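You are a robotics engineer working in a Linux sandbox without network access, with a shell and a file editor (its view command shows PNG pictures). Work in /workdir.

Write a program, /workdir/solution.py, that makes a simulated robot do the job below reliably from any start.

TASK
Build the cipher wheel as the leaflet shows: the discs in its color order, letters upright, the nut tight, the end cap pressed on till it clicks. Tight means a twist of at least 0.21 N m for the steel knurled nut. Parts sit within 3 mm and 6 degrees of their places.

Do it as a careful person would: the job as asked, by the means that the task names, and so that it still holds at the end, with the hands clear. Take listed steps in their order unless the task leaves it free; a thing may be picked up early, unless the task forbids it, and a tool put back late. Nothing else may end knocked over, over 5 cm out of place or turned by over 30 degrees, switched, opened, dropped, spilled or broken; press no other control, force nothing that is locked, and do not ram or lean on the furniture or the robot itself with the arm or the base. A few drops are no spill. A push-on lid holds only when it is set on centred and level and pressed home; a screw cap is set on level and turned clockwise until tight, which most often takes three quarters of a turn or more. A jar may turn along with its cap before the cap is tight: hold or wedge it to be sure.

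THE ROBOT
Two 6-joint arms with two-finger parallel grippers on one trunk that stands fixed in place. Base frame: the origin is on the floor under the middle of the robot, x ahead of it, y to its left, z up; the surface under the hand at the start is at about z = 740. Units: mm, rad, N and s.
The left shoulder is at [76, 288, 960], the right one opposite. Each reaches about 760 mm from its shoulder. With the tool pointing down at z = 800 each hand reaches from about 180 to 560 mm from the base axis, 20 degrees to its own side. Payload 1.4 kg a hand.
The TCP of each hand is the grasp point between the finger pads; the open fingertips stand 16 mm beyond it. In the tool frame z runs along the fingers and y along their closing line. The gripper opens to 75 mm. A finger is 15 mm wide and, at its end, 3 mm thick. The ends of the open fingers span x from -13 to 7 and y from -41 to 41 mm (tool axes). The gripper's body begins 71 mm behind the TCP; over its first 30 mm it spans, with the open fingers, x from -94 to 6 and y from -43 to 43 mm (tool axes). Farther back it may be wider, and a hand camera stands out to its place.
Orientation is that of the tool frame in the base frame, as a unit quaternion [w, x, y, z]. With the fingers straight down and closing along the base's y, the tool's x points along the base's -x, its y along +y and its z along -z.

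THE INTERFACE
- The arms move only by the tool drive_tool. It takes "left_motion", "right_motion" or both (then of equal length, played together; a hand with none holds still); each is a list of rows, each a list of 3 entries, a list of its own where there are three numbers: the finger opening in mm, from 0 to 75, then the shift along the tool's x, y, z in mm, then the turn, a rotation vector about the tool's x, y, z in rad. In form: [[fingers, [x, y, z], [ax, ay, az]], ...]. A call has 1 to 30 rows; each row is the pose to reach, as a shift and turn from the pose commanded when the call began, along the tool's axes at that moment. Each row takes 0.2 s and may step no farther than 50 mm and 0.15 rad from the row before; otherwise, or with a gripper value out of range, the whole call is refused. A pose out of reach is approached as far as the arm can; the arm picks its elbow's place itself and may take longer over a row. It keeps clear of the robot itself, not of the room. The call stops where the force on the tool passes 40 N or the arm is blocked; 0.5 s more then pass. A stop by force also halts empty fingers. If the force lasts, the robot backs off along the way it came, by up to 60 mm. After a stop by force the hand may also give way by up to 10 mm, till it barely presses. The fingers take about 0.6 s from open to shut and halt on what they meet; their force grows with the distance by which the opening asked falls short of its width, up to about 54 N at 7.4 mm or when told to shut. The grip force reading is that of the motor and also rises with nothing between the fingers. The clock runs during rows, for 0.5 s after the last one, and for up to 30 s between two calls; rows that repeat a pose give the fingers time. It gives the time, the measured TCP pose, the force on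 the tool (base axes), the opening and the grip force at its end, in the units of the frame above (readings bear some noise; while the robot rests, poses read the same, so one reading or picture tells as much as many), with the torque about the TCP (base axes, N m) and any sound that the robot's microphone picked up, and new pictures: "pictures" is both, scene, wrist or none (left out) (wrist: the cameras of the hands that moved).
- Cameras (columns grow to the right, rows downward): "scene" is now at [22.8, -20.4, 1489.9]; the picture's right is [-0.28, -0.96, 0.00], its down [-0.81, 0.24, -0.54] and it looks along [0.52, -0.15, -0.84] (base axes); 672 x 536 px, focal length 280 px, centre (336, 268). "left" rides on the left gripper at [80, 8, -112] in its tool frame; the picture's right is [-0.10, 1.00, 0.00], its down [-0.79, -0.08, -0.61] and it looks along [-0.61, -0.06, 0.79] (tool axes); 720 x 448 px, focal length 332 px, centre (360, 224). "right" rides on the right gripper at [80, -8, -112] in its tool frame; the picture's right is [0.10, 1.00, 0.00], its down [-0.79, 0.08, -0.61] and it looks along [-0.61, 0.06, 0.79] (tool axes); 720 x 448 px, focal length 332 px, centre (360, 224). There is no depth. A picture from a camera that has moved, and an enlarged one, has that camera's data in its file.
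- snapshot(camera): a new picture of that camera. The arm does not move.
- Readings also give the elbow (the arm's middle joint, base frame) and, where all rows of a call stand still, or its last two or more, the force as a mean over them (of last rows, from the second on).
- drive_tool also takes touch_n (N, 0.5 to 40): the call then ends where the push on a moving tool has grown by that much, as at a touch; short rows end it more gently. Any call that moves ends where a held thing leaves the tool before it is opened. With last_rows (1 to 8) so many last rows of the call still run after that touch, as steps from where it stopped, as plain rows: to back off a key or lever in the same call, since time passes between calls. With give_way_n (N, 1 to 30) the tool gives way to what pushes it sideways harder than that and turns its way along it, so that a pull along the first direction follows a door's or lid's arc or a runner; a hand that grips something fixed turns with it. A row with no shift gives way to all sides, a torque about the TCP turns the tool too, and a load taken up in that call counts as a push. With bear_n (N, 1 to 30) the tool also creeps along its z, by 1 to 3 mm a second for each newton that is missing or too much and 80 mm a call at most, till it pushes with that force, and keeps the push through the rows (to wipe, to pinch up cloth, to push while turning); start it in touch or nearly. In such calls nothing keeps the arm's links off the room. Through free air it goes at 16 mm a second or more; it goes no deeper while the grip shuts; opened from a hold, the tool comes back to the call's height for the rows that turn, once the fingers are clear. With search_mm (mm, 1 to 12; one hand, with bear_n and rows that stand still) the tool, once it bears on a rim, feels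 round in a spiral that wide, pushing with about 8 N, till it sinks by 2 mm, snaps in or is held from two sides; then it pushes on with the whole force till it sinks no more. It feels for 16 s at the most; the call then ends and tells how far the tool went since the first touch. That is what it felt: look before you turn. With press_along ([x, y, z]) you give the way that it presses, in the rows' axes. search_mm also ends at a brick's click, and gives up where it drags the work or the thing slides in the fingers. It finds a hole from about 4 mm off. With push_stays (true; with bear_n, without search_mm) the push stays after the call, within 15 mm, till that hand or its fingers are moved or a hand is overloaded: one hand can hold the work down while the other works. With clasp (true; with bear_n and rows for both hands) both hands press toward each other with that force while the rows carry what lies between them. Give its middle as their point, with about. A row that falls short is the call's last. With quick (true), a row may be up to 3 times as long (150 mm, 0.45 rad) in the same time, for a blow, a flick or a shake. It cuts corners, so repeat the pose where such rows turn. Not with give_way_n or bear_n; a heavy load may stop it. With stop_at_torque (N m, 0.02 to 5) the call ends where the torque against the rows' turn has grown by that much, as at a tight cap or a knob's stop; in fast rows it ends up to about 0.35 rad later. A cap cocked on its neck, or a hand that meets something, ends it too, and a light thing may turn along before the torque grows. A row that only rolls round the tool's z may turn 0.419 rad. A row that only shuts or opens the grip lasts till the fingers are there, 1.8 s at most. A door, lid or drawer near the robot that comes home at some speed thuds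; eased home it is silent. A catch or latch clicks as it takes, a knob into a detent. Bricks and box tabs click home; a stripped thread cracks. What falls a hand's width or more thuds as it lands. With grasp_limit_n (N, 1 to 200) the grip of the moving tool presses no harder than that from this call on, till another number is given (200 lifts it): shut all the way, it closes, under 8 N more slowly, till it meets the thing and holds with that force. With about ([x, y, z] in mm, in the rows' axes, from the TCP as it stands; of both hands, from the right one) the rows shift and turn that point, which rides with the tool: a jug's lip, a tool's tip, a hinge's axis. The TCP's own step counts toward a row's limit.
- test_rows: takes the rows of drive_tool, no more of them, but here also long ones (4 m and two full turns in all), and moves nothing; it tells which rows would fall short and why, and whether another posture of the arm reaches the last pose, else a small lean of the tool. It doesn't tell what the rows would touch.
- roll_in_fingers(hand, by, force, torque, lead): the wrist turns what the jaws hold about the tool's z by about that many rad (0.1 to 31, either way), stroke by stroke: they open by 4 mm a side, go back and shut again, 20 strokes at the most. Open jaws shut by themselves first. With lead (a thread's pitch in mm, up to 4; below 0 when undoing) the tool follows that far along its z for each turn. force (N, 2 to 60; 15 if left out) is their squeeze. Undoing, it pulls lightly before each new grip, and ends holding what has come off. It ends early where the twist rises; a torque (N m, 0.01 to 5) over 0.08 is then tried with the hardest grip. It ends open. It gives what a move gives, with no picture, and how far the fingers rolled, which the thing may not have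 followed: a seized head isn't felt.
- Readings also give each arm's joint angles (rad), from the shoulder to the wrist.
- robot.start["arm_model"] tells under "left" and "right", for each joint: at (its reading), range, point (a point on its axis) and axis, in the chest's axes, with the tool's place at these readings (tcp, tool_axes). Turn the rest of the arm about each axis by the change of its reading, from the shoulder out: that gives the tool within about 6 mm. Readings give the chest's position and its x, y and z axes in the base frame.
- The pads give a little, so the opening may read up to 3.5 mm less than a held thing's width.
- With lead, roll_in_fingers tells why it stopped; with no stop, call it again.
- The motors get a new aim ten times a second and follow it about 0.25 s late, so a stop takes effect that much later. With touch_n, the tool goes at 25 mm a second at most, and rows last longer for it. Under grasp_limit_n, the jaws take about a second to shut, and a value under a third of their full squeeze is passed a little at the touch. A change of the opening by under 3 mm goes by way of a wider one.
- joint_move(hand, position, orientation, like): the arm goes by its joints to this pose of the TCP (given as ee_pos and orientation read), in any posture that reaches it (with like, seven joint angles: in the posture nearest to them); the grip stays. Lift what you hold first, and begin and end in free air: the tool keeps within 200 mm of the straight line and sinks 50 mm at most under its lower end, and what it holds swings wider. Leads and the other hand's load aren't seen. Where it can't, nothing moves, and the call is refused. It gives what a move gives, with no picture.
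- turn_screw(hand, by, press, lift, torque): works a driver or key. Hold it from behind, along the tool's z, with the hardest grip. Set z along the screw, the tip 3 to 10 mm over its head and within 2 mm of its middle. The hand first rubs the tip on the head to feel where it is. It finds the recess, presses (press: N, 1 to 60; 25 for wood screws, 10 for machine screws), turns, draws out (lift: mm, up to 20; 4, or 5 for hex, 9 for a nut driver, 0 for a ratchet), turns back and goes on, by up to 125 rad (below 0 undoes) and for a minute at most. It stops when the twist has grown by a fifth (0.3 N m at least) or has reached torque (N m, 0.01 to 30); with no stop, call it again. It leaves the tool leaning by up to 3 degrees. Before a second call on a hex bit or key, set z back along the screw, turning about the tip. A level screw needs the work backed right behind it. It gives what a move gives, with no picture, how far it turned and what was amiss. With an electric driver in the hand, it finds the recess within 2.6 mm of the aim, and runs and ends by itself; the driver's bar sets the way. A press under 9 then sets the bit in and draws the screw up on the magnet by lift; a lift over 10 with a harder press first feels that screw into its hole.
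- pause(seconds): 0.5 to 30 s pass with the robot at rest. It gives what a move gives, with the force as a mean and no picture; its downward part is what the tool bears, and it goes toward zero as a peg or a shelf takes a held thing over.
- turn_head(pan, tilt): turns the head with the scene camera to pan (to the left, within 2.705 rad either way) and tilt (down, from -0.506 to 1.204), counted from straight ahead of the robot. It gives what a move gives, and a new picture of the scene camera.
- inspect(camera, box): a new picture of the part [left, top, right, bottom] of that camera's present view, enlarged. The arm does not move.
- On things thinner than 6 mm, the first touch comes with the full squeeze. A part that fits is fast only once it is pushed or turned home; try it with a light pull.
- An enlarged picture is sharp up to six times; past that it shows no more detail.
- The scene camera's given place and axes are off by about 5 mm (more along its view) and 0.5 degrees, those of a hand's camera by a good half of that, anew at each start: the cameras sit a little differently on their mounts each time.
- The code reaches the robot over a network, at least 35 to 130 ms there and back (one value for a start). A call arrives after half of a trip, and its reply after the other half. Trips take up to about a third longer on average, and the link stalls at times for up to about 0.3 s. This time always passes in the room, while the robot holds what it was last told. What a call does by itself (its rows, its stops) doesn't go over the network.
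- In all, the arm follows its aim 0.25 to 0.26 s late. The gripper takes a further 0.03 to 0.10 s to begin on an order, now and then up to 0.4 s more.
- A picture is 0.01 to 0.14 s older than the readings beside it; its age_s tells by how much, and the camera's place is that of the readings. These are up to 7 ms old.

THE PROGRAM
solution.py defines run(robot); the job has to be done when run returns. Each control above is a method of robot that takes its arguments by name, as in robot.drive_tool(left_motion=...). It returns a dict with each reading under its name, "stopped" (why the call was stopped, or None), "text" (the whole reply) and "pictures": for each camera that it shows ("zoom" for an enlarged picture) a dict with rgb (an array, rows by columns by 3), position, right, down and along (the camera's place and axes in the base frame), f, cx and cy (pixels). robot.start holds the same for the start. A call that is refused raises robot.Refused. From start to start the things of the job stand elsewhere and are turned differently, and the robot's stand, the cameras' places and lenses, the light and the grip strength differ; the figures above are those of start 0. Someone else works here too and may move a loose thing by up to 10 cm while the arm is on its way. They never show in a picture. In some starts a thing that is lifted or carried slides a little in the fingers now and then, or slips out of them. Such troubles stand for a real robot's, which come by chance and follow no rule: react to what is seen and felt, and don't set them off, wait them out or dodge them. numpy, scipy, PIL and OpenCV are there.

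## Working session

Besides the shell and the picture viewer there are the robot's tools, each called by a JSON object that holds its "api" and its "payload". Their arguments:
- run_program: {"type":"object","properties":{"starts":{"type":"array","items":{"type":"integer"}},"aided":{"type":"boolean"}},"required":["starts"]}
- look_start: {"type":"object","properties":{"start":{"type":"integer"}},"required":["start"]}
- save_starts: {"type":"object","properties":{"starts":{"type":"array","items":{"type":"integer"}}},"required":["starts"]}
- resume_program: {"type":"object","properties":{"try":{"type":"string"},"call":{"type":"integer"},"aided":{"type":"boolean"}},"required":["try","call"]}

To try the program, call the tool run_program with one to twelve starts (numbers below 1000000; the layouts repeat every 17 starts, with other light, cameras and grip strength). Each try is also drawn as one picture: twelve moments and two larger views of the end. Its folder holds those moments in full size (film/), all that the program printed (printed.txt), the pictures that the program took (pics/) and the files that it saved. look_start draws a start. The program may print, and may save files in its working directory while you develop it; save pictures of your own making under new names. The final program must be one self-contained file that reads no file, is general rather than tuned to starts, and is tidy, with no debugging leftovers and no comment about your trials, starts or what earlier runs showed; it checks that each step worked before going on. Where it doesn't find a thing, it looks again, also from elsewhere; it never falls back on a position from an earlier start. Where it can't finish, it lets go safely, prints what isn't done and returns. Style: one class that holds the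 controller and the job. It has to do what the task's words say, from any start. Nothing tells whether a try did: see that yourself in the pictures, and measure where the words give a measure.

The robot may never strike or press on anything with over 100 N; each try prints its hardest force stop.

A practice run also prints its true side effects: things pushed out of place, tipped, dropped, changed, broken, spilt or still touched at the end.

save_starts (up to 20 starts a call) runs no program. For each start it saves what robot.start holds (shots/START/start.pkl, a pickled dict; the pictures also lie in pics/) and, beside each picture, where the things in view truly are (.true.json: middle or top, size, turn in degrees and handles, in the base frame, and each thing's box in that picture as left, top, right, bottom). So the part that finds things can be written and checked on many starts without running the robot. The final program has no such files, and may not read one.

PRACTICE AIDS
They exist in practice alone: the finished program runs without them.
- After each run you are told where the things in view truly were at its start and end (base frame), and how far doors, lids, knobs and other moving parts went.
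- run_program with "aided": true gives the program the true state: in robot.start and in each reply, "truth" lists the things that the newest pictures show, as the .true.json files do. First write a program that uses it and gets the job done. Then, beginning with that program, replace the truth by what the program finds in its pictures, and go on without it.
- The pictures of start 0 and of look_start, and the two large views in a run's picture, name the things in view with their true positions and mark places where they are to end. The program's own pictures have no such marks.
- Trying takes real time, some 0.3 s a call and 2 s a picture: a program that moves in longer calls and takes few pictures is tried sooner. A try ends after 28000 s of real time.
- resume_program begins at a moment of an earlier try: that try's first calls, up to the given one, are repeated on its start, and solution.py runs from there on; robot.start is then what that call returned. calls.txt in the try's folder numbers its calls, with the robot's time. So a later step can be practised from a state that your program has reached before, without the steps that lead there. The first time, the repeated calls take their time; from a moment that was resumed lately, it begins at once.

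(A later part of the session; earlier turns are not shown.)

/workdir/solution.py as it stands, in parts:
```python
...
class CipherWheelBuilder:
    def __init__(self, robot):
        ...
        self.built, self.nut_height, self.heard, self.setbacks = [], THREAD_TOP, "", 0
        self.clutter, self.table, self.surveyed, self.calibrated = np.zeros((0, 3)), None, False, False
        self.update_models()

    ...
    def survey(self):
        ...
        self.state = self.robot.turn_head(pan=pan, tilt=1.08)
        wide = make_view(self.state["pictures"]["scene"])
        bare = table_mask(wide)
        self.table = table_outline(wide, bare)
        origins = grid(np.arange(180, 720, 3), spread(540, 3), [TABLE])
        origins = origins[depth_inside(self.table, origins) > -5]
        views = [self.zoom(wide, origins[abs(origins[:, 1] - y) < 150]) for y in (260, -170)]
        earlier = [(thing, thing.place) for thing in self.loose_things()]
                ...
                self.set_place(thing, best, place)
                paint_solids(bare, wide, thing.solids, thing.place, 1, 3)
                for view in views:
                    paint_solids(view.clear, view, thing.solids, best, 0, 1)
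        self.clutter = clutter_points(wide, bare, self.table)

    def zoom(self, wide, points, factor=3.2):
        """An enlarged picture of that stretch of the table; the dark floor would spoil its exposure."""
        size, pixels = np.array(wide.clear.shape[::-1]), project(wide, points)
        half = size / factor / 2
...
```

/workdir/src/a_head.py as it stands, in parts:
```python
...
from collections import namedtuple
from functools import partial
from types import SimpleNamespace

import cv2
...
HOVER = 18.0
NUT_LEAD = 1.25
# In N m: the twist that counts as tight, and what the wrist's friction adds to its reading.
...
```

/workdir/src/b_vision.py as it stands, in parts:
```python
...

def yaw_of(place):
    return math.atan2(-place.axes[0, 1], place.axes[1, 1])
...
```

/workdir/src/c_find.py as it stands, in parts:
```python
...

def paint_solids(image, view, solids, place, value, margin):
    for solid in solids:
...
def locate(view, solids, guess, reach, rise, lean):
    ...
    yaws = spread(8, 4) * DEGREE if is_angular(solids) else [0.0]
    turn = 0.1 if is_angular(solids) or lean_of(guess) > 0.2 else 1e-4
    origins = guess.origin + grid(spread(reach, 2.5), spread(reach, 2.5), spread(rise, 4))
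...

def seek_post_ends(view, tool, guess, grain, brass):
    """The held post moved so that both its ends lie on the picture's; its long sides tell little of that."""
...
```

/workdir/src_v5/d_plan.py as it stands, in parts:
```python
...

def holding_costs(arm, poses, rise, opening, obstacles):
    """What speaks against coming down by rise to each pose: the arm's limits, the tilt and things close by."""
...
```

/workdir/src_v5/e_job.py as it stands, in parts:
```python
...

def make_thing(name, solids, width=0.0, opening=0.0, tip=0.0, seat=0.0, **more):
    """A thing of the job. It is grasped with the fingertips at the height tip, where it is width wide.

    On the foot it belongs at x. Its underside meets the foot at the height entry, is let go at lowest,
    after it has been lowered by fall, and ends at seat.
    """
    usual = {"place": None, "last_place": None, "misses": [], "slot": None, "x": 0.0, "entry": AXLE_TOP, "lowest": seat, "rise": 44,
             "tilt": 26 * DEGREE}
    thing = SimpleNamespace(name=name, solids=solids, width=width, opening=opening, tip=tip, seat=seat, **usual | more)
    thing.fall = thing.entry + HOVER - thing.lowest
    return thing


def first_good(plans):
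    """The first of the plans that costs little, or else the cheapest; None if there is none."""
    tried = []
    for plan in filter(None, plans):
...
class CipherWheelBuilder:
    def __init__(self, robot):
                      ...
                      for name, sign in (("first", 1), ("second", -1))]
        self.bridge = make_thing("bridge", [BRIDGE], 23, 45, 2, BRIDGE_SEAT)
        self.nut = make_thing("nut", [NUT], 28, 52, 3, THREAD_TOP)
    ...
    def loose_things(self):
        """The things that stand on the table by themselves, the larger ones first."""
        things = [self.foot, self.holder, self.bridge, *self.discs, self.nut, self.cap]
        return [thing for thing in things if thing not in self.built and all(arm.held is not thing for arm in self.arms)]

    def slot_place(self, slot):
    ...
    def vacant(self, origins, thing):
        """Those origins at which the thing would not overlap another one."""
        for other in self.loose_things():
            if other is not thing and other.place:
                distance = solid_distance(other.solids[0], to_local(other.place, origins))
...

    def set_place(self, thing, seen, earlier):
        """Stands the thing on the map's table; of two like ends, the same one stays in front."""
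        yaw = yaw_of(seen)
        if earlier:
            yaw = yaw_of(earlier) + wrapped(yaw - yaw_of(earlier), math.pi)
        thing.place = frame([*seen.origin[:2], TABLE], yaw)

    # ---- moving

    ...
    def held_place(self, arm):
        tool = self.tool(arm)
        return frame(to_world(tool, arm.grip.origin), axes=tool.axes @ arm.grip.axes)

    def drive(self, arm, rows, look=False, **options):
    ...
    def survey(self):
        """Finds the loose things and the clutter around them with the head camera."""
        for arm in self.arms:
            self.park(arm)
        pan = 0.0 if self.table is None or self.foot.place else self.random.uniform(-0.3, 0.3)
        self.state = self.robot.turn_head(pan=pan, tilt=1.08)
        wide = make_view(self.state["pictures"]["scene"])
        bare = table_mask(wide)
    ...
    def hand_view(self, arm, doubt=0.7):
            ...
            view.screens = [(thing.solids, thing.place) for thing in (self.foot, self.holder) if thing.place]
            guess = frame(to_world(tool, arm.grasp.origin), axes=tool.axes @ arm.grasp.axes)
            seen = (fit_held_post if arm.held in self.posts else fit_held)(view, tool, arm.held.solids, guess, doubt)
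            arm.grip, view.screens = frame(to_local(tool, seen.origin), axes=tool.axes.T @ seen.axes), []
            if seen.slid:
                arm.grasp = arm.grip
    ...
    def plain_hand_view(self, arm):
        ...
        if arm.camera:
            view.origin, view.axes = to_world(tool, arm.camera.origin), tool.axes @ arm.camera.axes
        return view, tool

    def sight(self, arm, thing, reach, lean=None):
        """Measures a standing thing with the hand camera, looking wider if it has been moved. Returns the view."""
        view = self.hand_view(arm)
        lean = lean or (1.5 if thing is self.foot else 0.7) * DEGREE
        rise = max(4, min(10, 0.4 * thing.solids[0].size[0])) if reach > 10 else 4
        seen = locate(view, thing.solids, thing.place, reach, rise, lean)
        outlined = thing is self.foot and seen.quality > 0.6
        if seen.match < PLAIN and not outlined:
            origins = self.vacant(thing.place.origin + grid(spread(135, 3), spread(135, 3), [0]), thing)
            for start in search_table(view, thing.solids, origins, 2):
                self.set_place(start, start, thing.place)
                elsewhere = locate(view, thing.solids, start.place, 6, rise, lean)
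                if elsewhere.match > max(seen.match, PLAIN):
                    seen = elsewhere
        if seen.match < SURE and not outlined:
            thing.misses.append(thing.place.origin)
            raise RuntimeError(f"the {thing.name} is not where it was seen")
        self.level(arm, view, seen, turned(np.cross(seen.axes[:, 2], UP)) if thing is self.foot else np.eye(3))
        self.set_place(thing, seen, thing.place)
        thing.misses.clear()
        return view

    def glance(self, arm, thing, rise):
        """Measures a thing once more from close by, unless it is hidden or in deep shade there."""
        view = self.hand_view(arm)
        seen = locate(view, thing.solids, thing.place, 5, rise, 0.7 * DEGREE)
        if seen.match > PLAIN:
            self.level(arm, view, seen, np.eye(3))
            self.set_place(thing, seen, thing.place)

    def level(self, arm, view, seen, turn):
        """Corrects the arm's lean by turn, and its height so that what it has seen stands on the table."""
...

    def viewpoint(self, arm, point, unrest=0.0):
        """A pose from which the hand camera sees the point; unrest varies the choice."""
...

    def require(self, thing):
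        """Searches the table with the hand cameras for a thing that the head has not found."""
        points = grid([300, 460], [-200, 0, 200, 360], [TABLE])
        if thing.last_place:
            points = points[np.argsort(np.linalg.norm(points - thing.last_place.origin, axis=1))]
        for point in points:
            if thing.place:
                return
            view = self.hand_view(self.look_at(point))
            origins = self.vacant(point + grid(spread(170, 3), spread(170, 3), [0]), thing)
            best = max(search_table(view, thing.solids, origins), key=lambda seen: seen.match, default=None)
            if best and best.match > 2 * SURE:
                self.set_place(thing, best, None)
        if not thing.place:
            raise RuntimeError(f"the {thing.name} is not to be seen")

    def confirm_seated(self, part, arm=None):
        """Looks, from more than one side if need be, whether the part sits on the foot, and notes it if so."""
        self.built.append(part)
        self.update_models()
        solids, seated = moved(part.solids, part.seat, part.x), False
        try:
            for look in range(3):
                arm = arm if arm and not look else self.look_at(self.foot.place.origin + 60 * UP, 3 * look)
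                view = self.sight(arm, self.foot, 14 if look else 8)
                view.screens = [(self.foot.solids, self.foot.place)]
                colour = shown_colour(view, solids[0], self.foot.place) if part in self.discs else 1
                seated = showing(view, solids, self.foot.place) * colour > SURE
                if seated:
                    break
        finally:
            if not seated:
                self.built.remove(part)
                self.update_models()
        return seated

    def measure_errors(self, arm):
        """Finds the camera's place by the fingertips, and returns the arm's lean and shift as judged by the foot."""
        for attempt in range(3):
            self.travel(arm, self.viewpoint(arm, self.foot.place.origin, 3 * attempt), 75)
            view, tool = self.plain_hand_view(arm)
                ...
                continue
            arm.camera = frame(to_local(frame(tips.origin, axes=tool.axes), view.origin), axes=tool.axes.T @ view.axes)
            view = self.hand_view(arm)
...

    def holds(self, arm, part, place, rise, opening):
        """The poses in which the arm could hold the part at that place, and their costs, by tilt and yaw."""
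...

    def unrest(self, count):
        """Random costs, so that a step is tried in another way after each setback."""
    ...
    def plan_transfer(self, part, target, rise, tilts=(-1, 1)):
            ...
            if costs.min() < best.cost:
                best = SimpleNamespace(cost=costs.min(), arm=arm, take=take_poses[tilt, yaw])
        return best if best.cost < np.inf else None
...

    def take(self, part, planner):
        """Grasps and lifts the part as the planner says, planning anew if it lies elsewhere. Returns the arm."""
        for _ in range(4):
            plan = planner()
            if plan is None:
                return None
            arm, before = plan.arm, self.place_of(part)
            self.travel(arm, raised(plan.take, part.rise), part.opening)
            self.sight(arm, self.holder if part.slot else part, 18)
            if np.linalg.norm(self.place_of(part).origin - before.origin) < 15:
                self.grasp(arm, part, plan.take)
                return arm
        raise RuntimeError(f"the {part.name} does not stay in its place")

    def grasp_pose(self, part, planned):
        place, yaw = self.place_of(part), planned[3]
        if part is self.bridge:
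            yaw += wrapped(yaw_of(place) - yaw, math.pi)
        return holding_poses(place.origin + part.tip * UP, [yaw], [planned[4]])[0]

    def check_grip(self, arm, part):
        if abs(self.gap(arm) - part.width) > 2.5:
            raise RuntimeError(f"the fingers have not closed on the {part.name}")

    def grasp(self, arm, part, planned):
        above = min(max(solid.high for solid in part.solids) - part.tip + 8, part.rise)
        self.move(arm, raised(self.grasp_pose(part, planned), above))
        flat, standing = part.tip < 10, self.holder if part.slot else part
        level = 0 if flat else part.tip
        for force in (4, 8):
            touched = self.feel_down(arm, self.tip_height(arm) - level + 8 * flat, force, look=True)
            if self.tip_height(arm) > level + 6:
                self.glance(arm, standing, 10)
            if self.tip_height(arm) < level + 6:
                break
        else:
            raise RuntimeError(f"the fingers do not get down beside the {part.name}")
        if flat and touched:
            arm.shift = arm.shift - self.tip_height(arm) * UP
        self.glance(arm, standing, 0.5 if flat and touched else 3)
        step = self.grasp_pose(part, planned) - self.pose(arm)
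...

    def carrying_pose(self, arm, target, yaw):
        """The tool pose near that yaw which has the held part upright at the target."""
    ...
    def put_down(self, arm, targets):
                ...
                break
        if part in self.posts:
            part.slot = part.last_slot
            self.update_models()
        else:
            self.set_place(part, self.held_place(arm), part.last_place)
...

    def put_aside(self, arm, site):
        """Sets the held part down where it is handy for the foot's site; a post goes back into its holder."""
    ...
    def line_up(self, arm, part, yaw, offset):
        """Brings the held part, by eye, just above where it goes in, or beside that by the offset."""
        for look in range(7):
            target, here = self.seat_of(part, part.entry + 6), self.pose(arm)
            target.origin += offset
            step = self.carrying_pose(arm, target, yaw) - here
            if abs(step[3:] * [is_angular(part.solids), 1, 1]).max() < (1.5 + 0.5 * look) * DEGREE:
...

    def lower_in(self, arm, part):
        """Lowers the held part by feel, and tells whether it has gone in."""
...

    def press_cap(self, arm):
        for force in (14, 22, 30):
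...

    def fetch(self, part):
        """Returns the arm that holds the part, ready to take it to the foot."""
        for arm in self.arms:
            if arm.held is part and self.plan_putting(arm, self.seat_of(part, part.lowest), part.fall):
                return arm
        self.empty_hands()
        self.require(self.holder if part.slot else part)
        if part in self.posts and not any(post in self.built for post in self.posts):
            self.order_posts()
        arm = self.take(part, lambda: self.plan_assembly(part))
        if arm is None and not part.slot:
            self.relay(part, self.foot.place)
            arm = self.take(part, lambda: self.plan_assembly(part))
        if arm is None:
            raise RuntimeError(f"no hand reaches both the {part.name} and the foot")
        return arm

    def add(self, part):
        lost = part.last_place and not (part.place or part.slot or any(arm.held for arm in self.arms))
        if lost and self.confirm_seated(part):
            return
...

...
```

```bash
cd /workdir && cat > /tmp/e4.py <<'EOF'
exec(open('/workdir/tools/ed.py').read())
s=open(C).read(); i=s.index('def seek_post_ends')
open(C,'w').write(s[:i]+'''def seek_post_ends(view, tool, guess):
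    """The held post moved so that both its ends lie on the picture's; its long sides tell little of that."""
    body, axis, steps = POST[0], guess.axes[:, 2], spread(14, 0.25)
    across = unit(np.cross(tool.axes[:, 1], axis))
    grain = cv2.GaussianBlur(view.grain, (0, 0), 0.8)
    points, tangents, _ = visible_edges(view, POST, guess, 1)
    tangents, offsets, matches = tangents @ guess.axes.T, np.zeros(2), np.zeros(2)
    for k, height in enumerate((body.low, body.high)):
        end = (abs(points[:, 2] - height) < 12) & (abs(tangents @ tool.axes[:, 1]) > 0.5)
        if end.sum() < 6:
            continue
        rim, shifts = to_world(guess, points[end]), steps[:, None] * across
        scores = edge_match(view, grain, rim, tangents[end], shifts)
        for by, weight in ((4, 0.5), (-4, -0.5)) if height == body.low else ():
            colours = pixels_at(view.hsv, project(view, rim + by * axis, shifts))
            scores += weight * colour_match(colours, body.colour).mean(1)
        scores /= 1 + (steps / 12) ** 2
        if scores.max() > 0.15:
            offsets[k], matches[k] = steps[scores.argmax()], scores.max()
    swing = turned(np.cross(axis, across) * (offsets[1] - offsets[0]) / (body.high - body.low))
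    place = frame(guess.origin + offsets[0] * across, axes=swing @ guess.axes)
    place.origin -= body.low * (place.axes[:, 2] - axis)
    place.match, place.slid = matches.mean(), abs(offsets).max() > 6
    return place


def fit_held_post(view, tool, solids, guess, doubt):
    """Where a held post is, near the guess."""
    start, axis = seek_post_ends(view, tool, guess), guess.axes[:, 2]
    across = unit(np.cross(tool.axes[:, 1], axis))
    place = fit_edges(view, visible_edges(view, solids, start, 1.5)[:2], guess, [doubt, 0.6, 1.5, 0.01, 0.03, 0.01],
                      start, (1.4, 1, 1), to_world(tool, PAD), np.c_[across, np.cross(axis, across), axis])
    place.slid = start.slid
    return place


def find_swung_post(view, tool, before):
    """Where a post is that may have swung far about the pads."""
    pad, down = to_world(tool, PAD), -before.axes[:, 2] @ tool.axes
    swings = turned(np.outer(np.arange(-100, 71, 10) * DEGREE - math.atan2(down[0], down[2]), tool.axes[:, 1]))
    places = [seek_post_ends(view, tool, frame(pad + swing @ (before.origin - pad), axes=swing @ before.axes))
              for swing in swings]
    return max(places, key=lambda place: showing(view, POST, place) + 0.5 * place.match)
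''')
sub(B,'''def yaw_of(place):''','''def placed_in(place, inner):
    """The place of something that is given in another place's axes."""
    return frame(to_world(place, inner.origin), axes=place.axes @ inner.axes)


def seen_from(place, other):
    return frame(to_local(place, other.origin), axes=place.axes.T @ other.axes)


def yaw_of(place):''')
sub(C,'''    turn = 0.1 if is_angular(solids) or lean_of(guess) > 0.2 else 1e-4''','''    turn = 0.1 if is_angular(solids) or lean_of(guess) > ASLANT else 1e-4''')
sub(A,'''NUT_LEAD = 1.25''','''# A part that leans more than this is grasped across its slope.
ASLANT = 0.2
NUT_LEAD = 1.25''')
sub(C,'''def paint_solids(''','''def standing(seen, earlier):
    """The place seen, stood on the map's table; of two like ends, the same one stays in front as earlier."""
    yaw = yaw_of(seen)
    return frame([*seen.origin[:2], TABLE], yaw + (wrapped(yaw_of(earlier) - yaw, math.pi) - yaw_of(earlier) + yaw) * -1 if earlier else yaw)


def paint_solids(''')
between(C,'def standing(','def paint_solids(','''def standing(seen, earlier):
    """The place seen, stood on the map's table; of two like ends, the same one stays in front as earlier."""
    yaw = yaw_of(earlier or seen)
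    return frame([*seen.origin[:2], TABLE], yaw + wrapped(yaw_of(seen) - yaw, math.pi))


def sloping(seen):
    """The place of a round thing, spun about its axis so that its x runs down the slope."""
    x, y, _ = seen.axes[:, 2]
    return frame(seen.origin, axes=turned(math.atan2(y, x) * UP) @ turned([0, lean_of(seen), 0]))


''')
sub(D,'''def holding_costs(''','''def gripping_poses(part, place, yaws, tilts, offset):
    """Tool poses, by tilt and yaw, that hold the part at that place, ahead of its middle by the offset."""
    axis = place.axes[:, 2]
    points = to_world(place, np.outer(np.cos(np.subtract(yaws, yaw_of(place))), [offset, 0, 0]) + part.tip * UP)
    points += 6.5 * (1 - axis[2]) * (axis - UP)
    return holding_poses(np.tile(points, (len(tilts), 1)), yaws, tilts)


def holding_costs(''')

between(E,'def make_thing(','def first_good','''def make_thing(name, solids, width=0.0, opening=0.0, tip=0.0, seat=0.0, **more):
    """A thing of the job. It is grasped with the fingertips at the height tip, where it is width wide.

    On the foot it belongs at x. Its underside meets the foot at the height entry, is let go at lowest,
    after it has been lowered by fall, and ends at seat. A part is adrift from when it is grasped until
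    it is known to stand again: if it leaves the fingers meanwhile, it may lie anyhow.
    """
    usual = {"place": None, "last_place": None, "slot": None, "last_slot": None, "adrift": False, "misses": [],
             "x": 0.0, "entry": AXLE_TOP, "lowest": seat, "rise": 44, "tilt": 26 * DEGREE, "offsets": (0,),
             "plain": PLAIN}
    thing = SimpleNamespace(name=name, solids=solids, width=width, opening=opening, tip=tip, seat=seat, **usual | more)
    thing.fall = thing.entry + HOVER - thing.lowest
    return thing


''')
sub(E,'''make_thing("bridge", [BRIDGE], 23, 45, 2, BRIDGE_SEAT)''','''make_thing("bridge", [BRIDGE], 23, 45, 2, BRIDGE_SEAT, offsets=spread(40, 20), plain=0.55)''')
sub(E,'''        """The things that stand on the table by themselves, the larger ones first."""
        things = [self.foot, self.holder, self.bridge, *self.discs, self.nut, self.cap]
        return [thing for thing in things if thing not in self.built and all(arm.held is not thing for arm in self.arms)]
''','''        """The things that are on the table by themselves, the larger ones first."""
        things = [self.foot, self.holder, self.bridge, *self.discs, self.nut, self.cap]
        things += [post for post in self.posts if post.place]
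        return [thing for thing in things if thing not in self.built and not self.arm_with(thing)]

    def arm_with(self, part):
        return next((arm for arm in self.arms if arm.held is part), None)
''')
sub(E,'''        """Those origins at which the thing would not overlap another one."""
        for other in self.loose_things():
            if other is not thing and other.place:''','''        """Those origins at which the thing would not overlap another one; a dropped part may do so."""
        for other in self.loose_things():
            if other is not thing and other.place and not (thing.adrift or other.adrift):''')
between(E,'    def set_place(','    # ---- moving','''    def set_place(self, thing, seen, earlier):
        if not thing.adrift:
            thing.place = standing(seen, earlier)
        else:
            thing.place = seen if is_angular(thing.solids) else sloping(seen)

''')
sub(E,'''        tool = self.tool(arm)
        return frame(to_world(tool, arm.grip.origin), axes=tool.axes @ arm.grip.axes)
''','''        return placed_in(self.tool(arm), arm.grip)
''')
sub(E,'''            guess = frame(to_world(tool, arm.grasp.origin), axes=tool.axes @ arm.grasp.axes)
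            seen = (fit_held_post if arm.held in self.posts else fit_held)(view, tool, arm.held.solids, guess, doubt)
            arm.grip, view.screens = frame(to_local(tool, seen.origin), axes=tool.axes.T @ seen.axes), []
''','''            fit = fit_held_post if arm.held in self.posts else fit_held
            seen = fit(view, tool, arm.held.solids, placed_in(tool, arm.grasp), doubt)
            arm.grip, view.screens = seen_from(tool, seen), []
''')
sub(E,'''            view.origin, view.axes = to_world(tool, arm.camera.origin), tool.axes @ arm.camera.axes
''','''            vars(view).update(vars(placed_in(tool, arm.camera)))
''')
sub(E,'''frame(to_local(frame(tips.origin, axes=tool.axes), view.origin), axes=tool.axes.T @ view.axes)''','''seen_from(frame(tips.origin, axes=tool.axes), view)''')
between(E,'    def sight(','    def level(','''    def sight(self, arm, thing, reach, lean=None):
        """Measures a thing with the hand camera, looking wider if it has been moved. Returns the view."""
        view = self.hand_view(arm)
        lean = lean or (1.5 if thing is self.foot else 0.7) * DEGREE
        rise = max(4, min(10, 0.4 * thing.solids[0].size[0])) if reach > 10 else 4
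        find = locate_fallen if thing.adrift else partial(locate, rise=rise, lean=lean)
        seen = find(view, thing.solids, thing.place, reach)
        outlined = thing is self.foot and seen.quality > 0.6
        if seen.match < thing.plain and not outlined:
            middle = to_world(thing.place, thing.solids[0].high / 2 * UP)[:2]
            origins = self.vacant(grid(middle[0] + spread(135, 3), middle[1] + spread(135, 3), [TABLE]), thing)
            for start in search_table(view, thing.solids, origins, 2):
                elsewhere = find(view, thing.solids, start if thing.adrift else standing(start, thing.place), 6)
                if elsewhere.match > max(seen.match, PLAIN):
                    seen = elsewhere
        if seen.match < SURE and not outlined:
            thing.misses.append(thing.place.origin)
            raise RuntimeError(f"the {thing.name} is not where it was seen")
        thing.adrift &= lean_of(seen) > 0.1 or seen.origin[2] > TABLE + 6
        self.note(arm, view, thing, seen, turned(np.cross(seen.axes[:, 2], UP)) if thing is self.foot else np.eye(3))
        thing.misses.clear()
        return view

    def glance(self, arm, thing, rise):
        """Measures a thing once more from close by, unless it is hidden or in deep shade there."""
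        view = self.hand_view(arm)
        seen = locate(view, thing.solids, thing.place, 5, rise, (2 if thing.adrift else 0.7) * DEGREE)
        if seen.match > PLAIN:
            self.note(arm, view, thing, seen, np.eye(3))

''')
between(E,'    def level(','    def viewpoint(','''    def note(self, arm, view, thing, seen, turn):
        """Enters a sighting in the map. A standing thing also corrects the arm's height, and its lean by turn."""
        if not thing.adrift:
            pivot = self.tool(arm).origin
            rise = (TABLE - (pivot + turn @ (seen.origin - pivot))[2]) * UP
            for place in (view, seen):
                place.origin, place.axes = pivot + turn @ (place.origin - pivot) + rise, turn @ place.axes
            arm.lean, arm.shift = turn @ arm.lean, arm.shift + rise
        self.set_place(thing, seen, thing.place)

''')
between(E,'    def require(','    def measure_errors(','''    def require(self, thing):
        """Searches the table with the hand cameras for a thing that the head has not found."""
        if thing.place:
            return
        points = grid([300, 460], [-200, 0, 200, 360], [TABLE])
        if thing.last_place:
            points = points[np.argsort(np.linalg.norm(points - thing.last_place.origin, axis=1))]
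        if thing.adrift:
            points = np.vstack([np.linspace(self.foot.place.origin, thing.last_place.origin, 3), points])
        for point in points:
            view = self.hand_view(self.look_at(point))
            origins = self.vacant(grid(point[0] + spread(170, 3), point[1] + spread(170, 3), [TABLE]), thing)
            found = self.search_dropped(view, thing, origins) if thing.adrift else search_table(view, thing.solids, origins)
            best = max(found, key=lambda seen: seen.match, default=None)
            if best and best.match > 2 * SURE:
                self.set_place(thing, best, None)
                self.survey()
            if thing.place:
                return
        raise RuntimeError(f"the {thing.name} is not to be seen")

    def search_dropped(self, view, part, origins):
        """Candidates for a dropped part. Much else looks like a lying post, so what is known is left out for that."""
        for other in self.loose_things() if part in self.posts else ():
            if other.place:
                paint_solids(view.clear, view, other.solids[other is self.foot:], other.place, 0, 6)
        starts = sorted(search_table(view, part.solids, origins), key=lambda seen: -seen.match)[:2]
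        found = [locate_fallen(view, part.solids, start, 10) for start in starts]
        return [seen for seen in found if math.hypot(*to_local(self.foot.place, seen.origin)[:2]) > 15
                and not any(np.linalg.norm((seen.origin - miss)[:2]) < 12 for miss in part.misses[1:])]

    def confirm(self, base, solids, arm=None):
        """Looks, from more than one side if need be, whether the solids sit on the foot or in the holder."""
        for look in range(3):
            arm = arm if arm and not look else self.look_at(base.place.origin + 60 * UP, 3 * look)
            view = self.sight(arm, base, 14 if look else 8)
            view.screens = [(base.solids, base.place)]
            colour = shown_colour(view, solids[0], base.place) if solids[0].size == DISC.size else 1
            if showing(view, solids, base.place) * colour > SURE:
                return True
        return False

    def confirm_seated(self, part, arm=None):
        """Tells whether the part is seen in its place on the foot, and notes it if so."""
        self.built.append(part)
        self.update_models()
        seated = False
        try:
            seated = self.confirm(self.foot, moved(part.solids, part.seat, part.x), arm)
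        finally:
            if not seated:
                self.built.remove(part)
                self.update_models()
        return seated

''')
between(E,'    def holds(','    def unrest(','''    def is_directed(self, part, place):
        """Whether the fingers have to close on the part from two given sides."""
        return part is self.bridge or lean_of(place) > ASLANT

    def holds(self, arm, part, place, rise, opening, offset):
        """The poses in which the arm could hold the part at that place, and their costs, by tilt and yaw."""
        yaws = yaw_of(place) + (np.array([0, math.pi]) if self.is_directed(part, place) else TURNS)
        bearing = bearing_of(arm, place.origin)
        poses = gripping_poses(part, place, bearing + wrapped(yaws - bearing), TILTS, offset)
        costs = holding_costs(arm, poses, rise, opening, self.obstacles(part)) + self.unrest(len(poses))
        costs += viewing_costs(raised(poses, rise), to_world(place, part.solids[0].high * UP))
        return poses.reshape(len(TILTS), -1, 6), costs.reshape(len(TILTS), -1)

''')
sub(E,'''        for arm in self.arms:
            take_poses, take = self.holds(arm, part, self.place_of(part), part.rise, part.opening)
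            _, put = self.holds(arm, part, target, rise, part.width + 12)
            costs = take[:, :, None] + put[:, None, :] + 0.5 * arm.parked
''','''        for arm, offset in product(self.arms, part.offsets):
            take_poses, take = self.holds(arm, part, self.place_of(part), part.rise, part.opening, offset)
            _, put = self.holds(arm, part, target, rise, part.width + 12, offset)
            costs = take[:, :, None] + put[:, None, :] + 0.5 * arm.parked + math.sqrt(2 * abs(offset))
''')
sub(E,'arm=arm, take=take_poses[tilt, yaw])','arm=arm, take=take_poses[tilt, yaw], offset=offset)')
sub(A,'from functools import partial\n','from functools import partial\nfrom itertools import product\n')
between(E,'    def take(','    def carrying_pose(','''    def take(self, part, planner):
        """Grasps and lifts the part as the planner says, planning anew if it lies elsewhere. Returns the arm."""
        for _ in range(4):
            plan = planner()
            if plan is None:
                return None
            self.travel(plan.arm, raised(plan.take, part.rise), part.opening)
            self.sight(plan.arm, self.holder if part.slot else part, 18)
            change = self.grasp_pose(part, plan) - plan.take
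            if np.linalg.norm(change[:3]) < 15 and abs(change[3]) < 0.2:
                self.grasp(plan.arm, part, plan)
                return plan.arm
        raise RuntimeError(f"the {part.name} does not stay in its place")

    def grasp_pose(self, part, plan):
        place, yaw = self.place_of(part), plan.take[3]
        if self.is_directed(part, place):
            yaw += wrapped(yaw_of(place) - yaw, math.pi)
        return gripping_poses(part, place, [yaw], [plan.take[4]], plan.offset)[0]

    def check_grip(self, arm, part):
        if abs(self.gap(arm) - part.width) > 2.5:
            raise RuntimeError(f"the fingers have not closed on the {part.name}")

    def close_in(self, arm, part, plan):
        """Lowers the open fingers round the part and shuts them. For a low part they first feel for the table."""
        above = min(max(solid.high for solid in part.solids) - part.tip + 8, part.rise)
        self.move(arm, raised(self.grasp_pose(part, plan), above))
        low, landmark = part.tip < 10 and not part.adrift, self.holder if part.slot else part

        def height():
            return self.tip_height(arm) if low else (self.pose(arm) - self.grasp_pose(part, plan))[2]

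        for force in (4, 8):
            touched = self.feel_down(arm, height() + 8 * low, force, look=True) and low
            if height() > 6:
                self.glance(arm, landmark, 10)
            if height() < 6:
                break
        else:
            raise RuntimeError(f"the fingers do not get down beside the {part.name}")
        if touched:
            arm.shift = arm.shift - height() * UP
        self.glance(arm, landmark, 0.5 if touched else 3)
        goal = np.r_[raised(self.grasp_pose(part, plan), low)[:4], self.pose(arm)[4:]]
        self.move(arm, goal, then=0, grasp_limit_n=200)

    def grasp(self, arm, part, plan):
        """Grasps the part, lifts it and measures how it sits in the fingers."""
        self.close_in(arm, part, plan)
        part.last_place, part.last_slot = self.place_of(part), part.slot or part.last_slot
        part.place, part.slot, part.adrift = None, None, part is not self.foot
        self.update_models()
        self.check_grip(arm, part)
        grip = seen_from(self.tool(arm), part.last_place)
        squared = turned(np.cross(grip.axes[:, 2], unit(grip.axes[:, 2] * [1, 0, 1])))
        arm.held = part
        arm.grip = arm.grasp = frame(grip.origin * [1, 0, 1], axes=squared @ grip.axes)
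        self.move(arm, raised(self.pose(arm), 42 if part is self.foot else 28), speed=15, look=True)
        if part is not self.foot and lean_of(part.last_place) < 1:
            self.hand_view(arm, 1.6)
            arm.grasp = arm.grip

    def upright_tilt(self, arm):
        """The tool's tilt at which its load is upright."""
        x, _, z = -arm.grip.axes[:, 2]
        return math.atan2(x, z)

    def holds_well(self, arm):
        return -16 * DEGREE < self.upright_tilt(arm) < arm.held.tilt + 8 * DEGREE

    def airy_pose(self, arm, tilt):
        """A pose near by with that tilt, high above a free stretch of the table."""
        spots, obstacles = grid(np.arange(260, 560, 20), np.arange(-340, 440, 20), [TABLE + 160]), self.obstacles()
        poses = np.array([[*spot, bearing_of(arm, spot), tilt, 0] for spot in spots])
        room = np.minimum(cKDTree(obstacles[:, :2]).query(spots[:, :2])[0], depth_inside(self.table, spots))
        costs = holding_costs(arm, poses, 0, arm.held.width, obstacles) + 10 * shortfall(room, 110)
        return poses[np.argmin(costs + np.linalg.norm(spots - self.tool(arm).origin, axis=1) / 300)]

    def rehang(self, arm):
        """Measures in free air how the held post hangs. If it is askew, a light grip lets it swing down."""
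        for tilts in np.array([[50, -10], [58, -20], [65, -30]]) * DEGREE:
            if not self.holds_well(arm):
                self.travel(arm, self.airy_pose(arm, tilts[int(self.upright_tilt(arm) > 0)]), look=False)
                self.drive(arm, [(0, np.zeros(3), np.zeros(3))] * 6, grasp_limit_n=1)
                self.set_fingers(arm, 0, grasp_limit_n=200)
                swing = turned([0, 20 * DEGREE - self.upright_tilt(arm), 0])
                arm.grip = frame(PAD + swing @ (arm.grip.origin - PAD), axes=swing @ arm.grip.axes)
            self.travel(arm, self.airy_pose(arm, 25 * DEGREE))
            view, tool = self.plain_hand_view(arm)
            hide_hand(view, tool, self.gap(arm) / 2, front_only=True)
            arm.grasp = seen_from(tool, find_swung_post(view, tool, placed_in(tool, arm.grip)))
            self.hand_view(arm, 1.6)
            arm.grasp = arm.grip
            if self.holds_well(arm):
                return

''')
sub(E,'''        if plan is None:
            raise RuntimeError(f"there is no place to set the {part.name} down")
        target = plan.target
''','''        if plan is None:
            self.lay_down(arm)
            raise RuntimeError(f"the {part.name} could not be set down upright")
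        target = plan.target
''')
sub(E,'''        if part in self.posts:
            part.slot = part.last_slot
            self.update_models()
''','''        part.adrift = False
        if part in self.posts:
            part.slot = part.last_slot
            self.update_models()
''')
sub(E,'''    def put_aside(''','''    def lay_down(self, arm):
        """Lowers the load as it hangs until it touches the table, and lets go."""
        self.travel(arm, self.airy_pose(arm, 0), look=False)
        self.feel_down(arm, 145, 8)
        self.release(arm, 62)

    def put_aside(''')
sub(E,'''        for look in range(7):
            target, here''','''        for look in range(7):
            if not self.holds_well(arm):
                raise RuntimeError(f"the {part.name} has turned in the fingers")
            target, here''')
between(E,'    def lower_in(','    def press_cap(','''    def lower_in(self, arm, part, slack):
        """Lowers the held part by feel, and tells whether it has gone in; it may hang lower than it seems by slack."""
        for force in (5, 9):
            height = self.held_place(arm).origin[2] - TABLE
            self.feel_down(arm, height - part.lowest + 6 * (part.lowest == part.seat), force)
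            miss = self.held_place(arm).origin - self.seat_of(part, part.lowest).origin
            if miss[2] < max(4, slack + 2.5):
                return np.hypot(*miss[:2]) < 12
        return False

    def depth_error(self, arm, part):
        """How far off the part seems to be while it rests where it should have gone in.

        Its height is known then, and what the picture gets wrong in that, it gets wrong along the line of sight.
        """
        view = self.sight(arm, self.foot, 6, lean=0.3 * DEGREE)
        place = self.held_place(arm).origin
        ray, error = place - view.origin, place[2] - TABLE - part.entry
        return ray * error / ray[2] * (-7 < error < 10)

    def insert(self, arm, part, plan):
        """Brings the held part to the foot and feels it in, trying round about if it does not go in at once."""
        self.peek(arm, part, plan)
        error, slack = np.zeros(3), 0
        for offset in OFFSETS:
            self.line_up(arm, part, plan.yaw, error * [1, 1, error[2] > 0] + offset)
            if self.lower_in(arm, part, slack):
                return
            error = self.depth_error(arm, part)
            slack = max(slack, error[2])
            sunk = TABLE + part.entry - self.held_place(arm).origin[2]
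            self.move(arm, raised(self.pose(arm), 8 + max(sunk, 0)), speed=15)
        raise RuntimeError(f"the {part.name} does not go on")

''')
between(E,'    def fetch(','    def order_posts(','''    def fetch(self, part):
        """Returns the arm that holds the part, and its plan for setting it on the foot."""
        for _ in range(3):
            arm = self.arm_with(part)
            doubtful = arm is not None
            if not arm:
                self.empty_hands()
                self.require(self.holder if part.slot else part)
                if part in self.posts and not any(post in self.built for post in self.posts):
                    self.order_posts()
                arm = self.take(part, lambda: self.plan_assembly(part))
            if not arm:
                if part in self.posts:
                    break
                self.relay(part, self.foot.place)
                continue
            if part in self.posts and (doubtful or not self.holds_well(arm)):
                self.rehang(arm)
            plan = self.holds_well(arm) and self.plan_putting(arm, self.seat_of(part, part.lowest), part.fall)
            if plan:
                return arm, plan
            self.empty_hands()
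        raise RuntimeError(f"no hand brings the {part.name} to the foot")

    def has_landed_well(self, part):
        """Looks whether a part that is lost has gone on to the foot. A post may also have dropped back into its slot."""
        if part in self.posts:
            self.require(self.holder)
            if self.confirm(self.holder, moved(POST, HOLDER.high - TENON, part.last_slot)):
                part.slot, part.adrift = part.last_slot, False
                self.update_models()
                return False
        return (part is not self.cap or "snap" in self.heard) and self.confirm_seated(part)

    def add(self, part):
        if part.adrift and not (part.place or self.arm_with(part)) and self.has_landed_well(part):
            return
        (arm, plan), self.heard = self.fetch(part), ""
        self.insert(arm, part, plan)
        if part is self.cap:
            self.press_cap(arm)
        self.release(arm, max(40, part.fall - 6))
        if not self.confirm_seated(part, arm):
            raise RuntimeError(f"the {part.name} is not seen in its place")

''')
between(Z,'def truth_of(','def HOOK','''def truth_of(key): return [(t['centre'], t['tilt'], t['yaw']) for t in DEV.truth if key in t['name']]
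spy('find_swung_post', lambda r, t, g: 'ends %.2f alpha %.1f' % (r.match, deg(math.atan2(*(-r.axes[:, 2] @ t.axes)[[0, 2]]))))
for name in ('rehang', 'lay_down', 'has_landed_well', 'require', 'fetch'): trace(name)
trace('rehang', lambda s, r, arm: log('    hangs at', deg(s.upright_tilt(arm)), 'tool tilt', deg(s.pose(arm)[4]), truth_of('brass post')))
def drop_test(b, drops):
    """Opens the fingers on purpose at given moments: name -> share of the way to the foot (0: just after the lift)."""
    inner = b.peek
    def peek(arm, part, plan):
        todo = drops.get(part.name)
        if todo:
            share = todo.pop(0)
            if share:
                here = b.pose(arm); goal = raised(b.carrying_pose(arm, plan.target, plan.yaw), part.fall)
                goal = here + share * (goal - here); goal[2] = max(goal[2], here[2] + 30)
                b.travel(arm, goal)
            log('EXP drop', part.name, share, b.tool(arm).origin)
            arm.held = None
            b.set_fingers(arm, part.width + 14)
            raise RuntimeError('dropped on purpose')
        inner(arm, part, plan)
    b.peek = peek
''')
s=open(Z).read(); i=s.index('def HOOK')
open(Z,'w').write(s[:i]+'''def HOOK(b):
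    start = int(os.getcwd().split('start')[-1])
    if start in DROPS: drop_test(b, DROPS[start])
DROPS = {}
''')
sub(Z,"def outer(view, *a):\n        t = time.process_time(); r = inner(view, *a)","def outer(view, *a, **k):\n        a += tuple(k.values()); t = time.process_time(); r = inner(view, *a)")
sub('/workdir/tools/mock.py',"def sight(s,*a,**k): return SimpleNamespace()","def sight(s,*a,**k): return SimpleNamespace()")
EOF
python3 /tmp/e4.py && ./mk.sh dev && (python3 tools/mock.py 1 0 4 > /tmp/a.txt 2>&1 & python3 tools/mock.py 12 16 15; wait; cat /tmp/a.txt) | cut -c1-420
```

```text
1835 solution.py
The cipher wheel is built.
12 sim 392 calls 235 pics 107 cpu 35 site [414.  14.]->[414.  14.] blu:L10/1 yel:L10/1 red:L-10/8 whi:L-25/32 whi:L10/1 pur:L10/2 ora:L10/3 tea:L10/3 fir:R15/3 sec:R0/2 bri:L10/4 nut:L-5/4 turn l0 75 end:L-5/3 []
The cipher wheel is built.
16 sim 410 calls 194 pics 90 cpu 45 site [458.   3.]->[458.   3.] blu:R20/3 yel:L20/2 red:L20/2 whi:R20/3 pur:L20/4 ora:L20/4 tea:L20/4 fir:R25/5 sec:R10/2 bri:L-5/5 nut:L20/2 turn l15 160 end:L20/3 []
The cipher wheel is built.
15 sim 404 calls 185 pics 88 cpu 36 site [437. -24.]->[437. -24.] blu:R10/2 yel:L20/2 red:R10/1 whi:R15/1 pur:R20/4 ora:R10/3 tea:L20/4 fir:R5/2 sec:R0/1 bri:R-5/5 nut:R10/1 turn r5 199 end:L20/3 []
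The cipher wheel is built.
1 sim 345 calls 181 pics 88 cpu 41 site [358. 106.]->[358. 106.] blu:L5/1 yel:L5/0 red:L-5/2 whi:L0/1 pur:L5/2 ora:L5/2 tea:L5/2 fir:L20/3 sec:L0/2 bri:L-5/5 nut:L0/1 turn l0 200 end:L0/2 []
The cipher wheel is built.
0 sim 391 calls 204 pics 96 cpu 47 site [ 563. -113.]->[420. -30.] red:R0/1 foo:R20/3 blu:R10/1 yel:L20/2 red:R10/1 whi:R10/1 pur:L20/4 ora:R10/3 tea:L15/4 fir:R5/2 sec:R5/2 bri:R0/3 nut:R-10/7 turn r0 200 end:R10/2 []
The cipher wheel is built.
4 sim 328 calls 178 pics 88 cpu 35 site [403. 101.]->[403. 101.] blu:L0/2 yel:L5/0 red:L5/0 whi:L10/1 pur:L0/2 ora:L5/2 tea:L-5/4 fir:L25/6 sec:L20/3 bri:L-5/9 nut:L0/0 turn l0 200 end:L0/1 []
```

```bash
cd /workdir && cat > /tmp/e5.py <<'EOF'
exec(open('/workdir/tools/ed.py').read())
sub(E,'''                self.set_place(thing, best, None)
                self.survey()
            if thing.place:
                return
''','''                self.set_place(thing, best, None)
                self.update_clutter()
                return
''')
sub(E,''' > 15
                and not any(np.linalg.norm((seen.origin - miss)[:2]) < 12 for miss in part.misses[1:])]
''',''' > 15]
''')
sub(E,'''        wide = make_view(self.state["pictures"]["scene"])
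        bare = table_mask(wide)
        self.table = table_outline(wide, bare)
''','''        self.scene = make_view(self.state["pictures"]["scene"])
        self.scene.bare = table_mask(self.scene)
        self.table = table_outline(self.scene, self.scene.bare)
''')
sub(E,'self.zoom(wide, origins[','self.zoom(origins[')
sub(E,'''                paint_solids(bare, wide, thing.solids, thing.place, 1, 3)
''','')
sub(E,'''        self.clutter = clutter_points(wide, bare, self.table)

    def zoom(self, wide, points, factor=3.2):''','''        self.update_clutter()

    def update_clutter(self):
        """All that the head sees on the table, other than the known things, is clutter to be kept clear of."""
        for thing in self.loose_things():
            if thing.place:
                paint_solids(self.scene.bare, self.scene, thing.solids, thing.place, 1, 3)
        self.clutter = clutter_points(self.scene, self.scene.bare, self.table)

    def zoom(self, points, factor=3.2):''')
sub(E,'np.array(wide.clear.shape[::-1]), project(wide, points)','np.array(self.scene.clear.shape[::-1]), project(self.scene, points)')
sub(E,'''        self.clutter, self.table, self.surveyed, self.calibrated = np.zeros((0, 3)), None, False, False
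''','''        self.scene, self.table, self.clutter = None, None, np.zeros((0, 3))
        self.surveyed, self.calibrated = False, False
''')
sub(Z,'DROPS = {}','''DROPS = {55: {'yellow disc': [0.5], 'first post': [0, 0.5], 'bridge': [0.5]},
         56: {'red disc': [0.65], 'first post': [0.4], 'nut': [0.6]},
         57: {'blue disc': [0.3], 'second post': [0.7], 'end cap': [0]},
         70: {'white disc': [0.7], 'first post': [0.6], 'second post': [0]}}''')
EOF
python3 /tmp/e5.py && ./mk.sh dev && python3 -m pyflakes solution.py 2>&1 | head
```

```text
1843 solution.py
python3.13: No module named pyflakes
```

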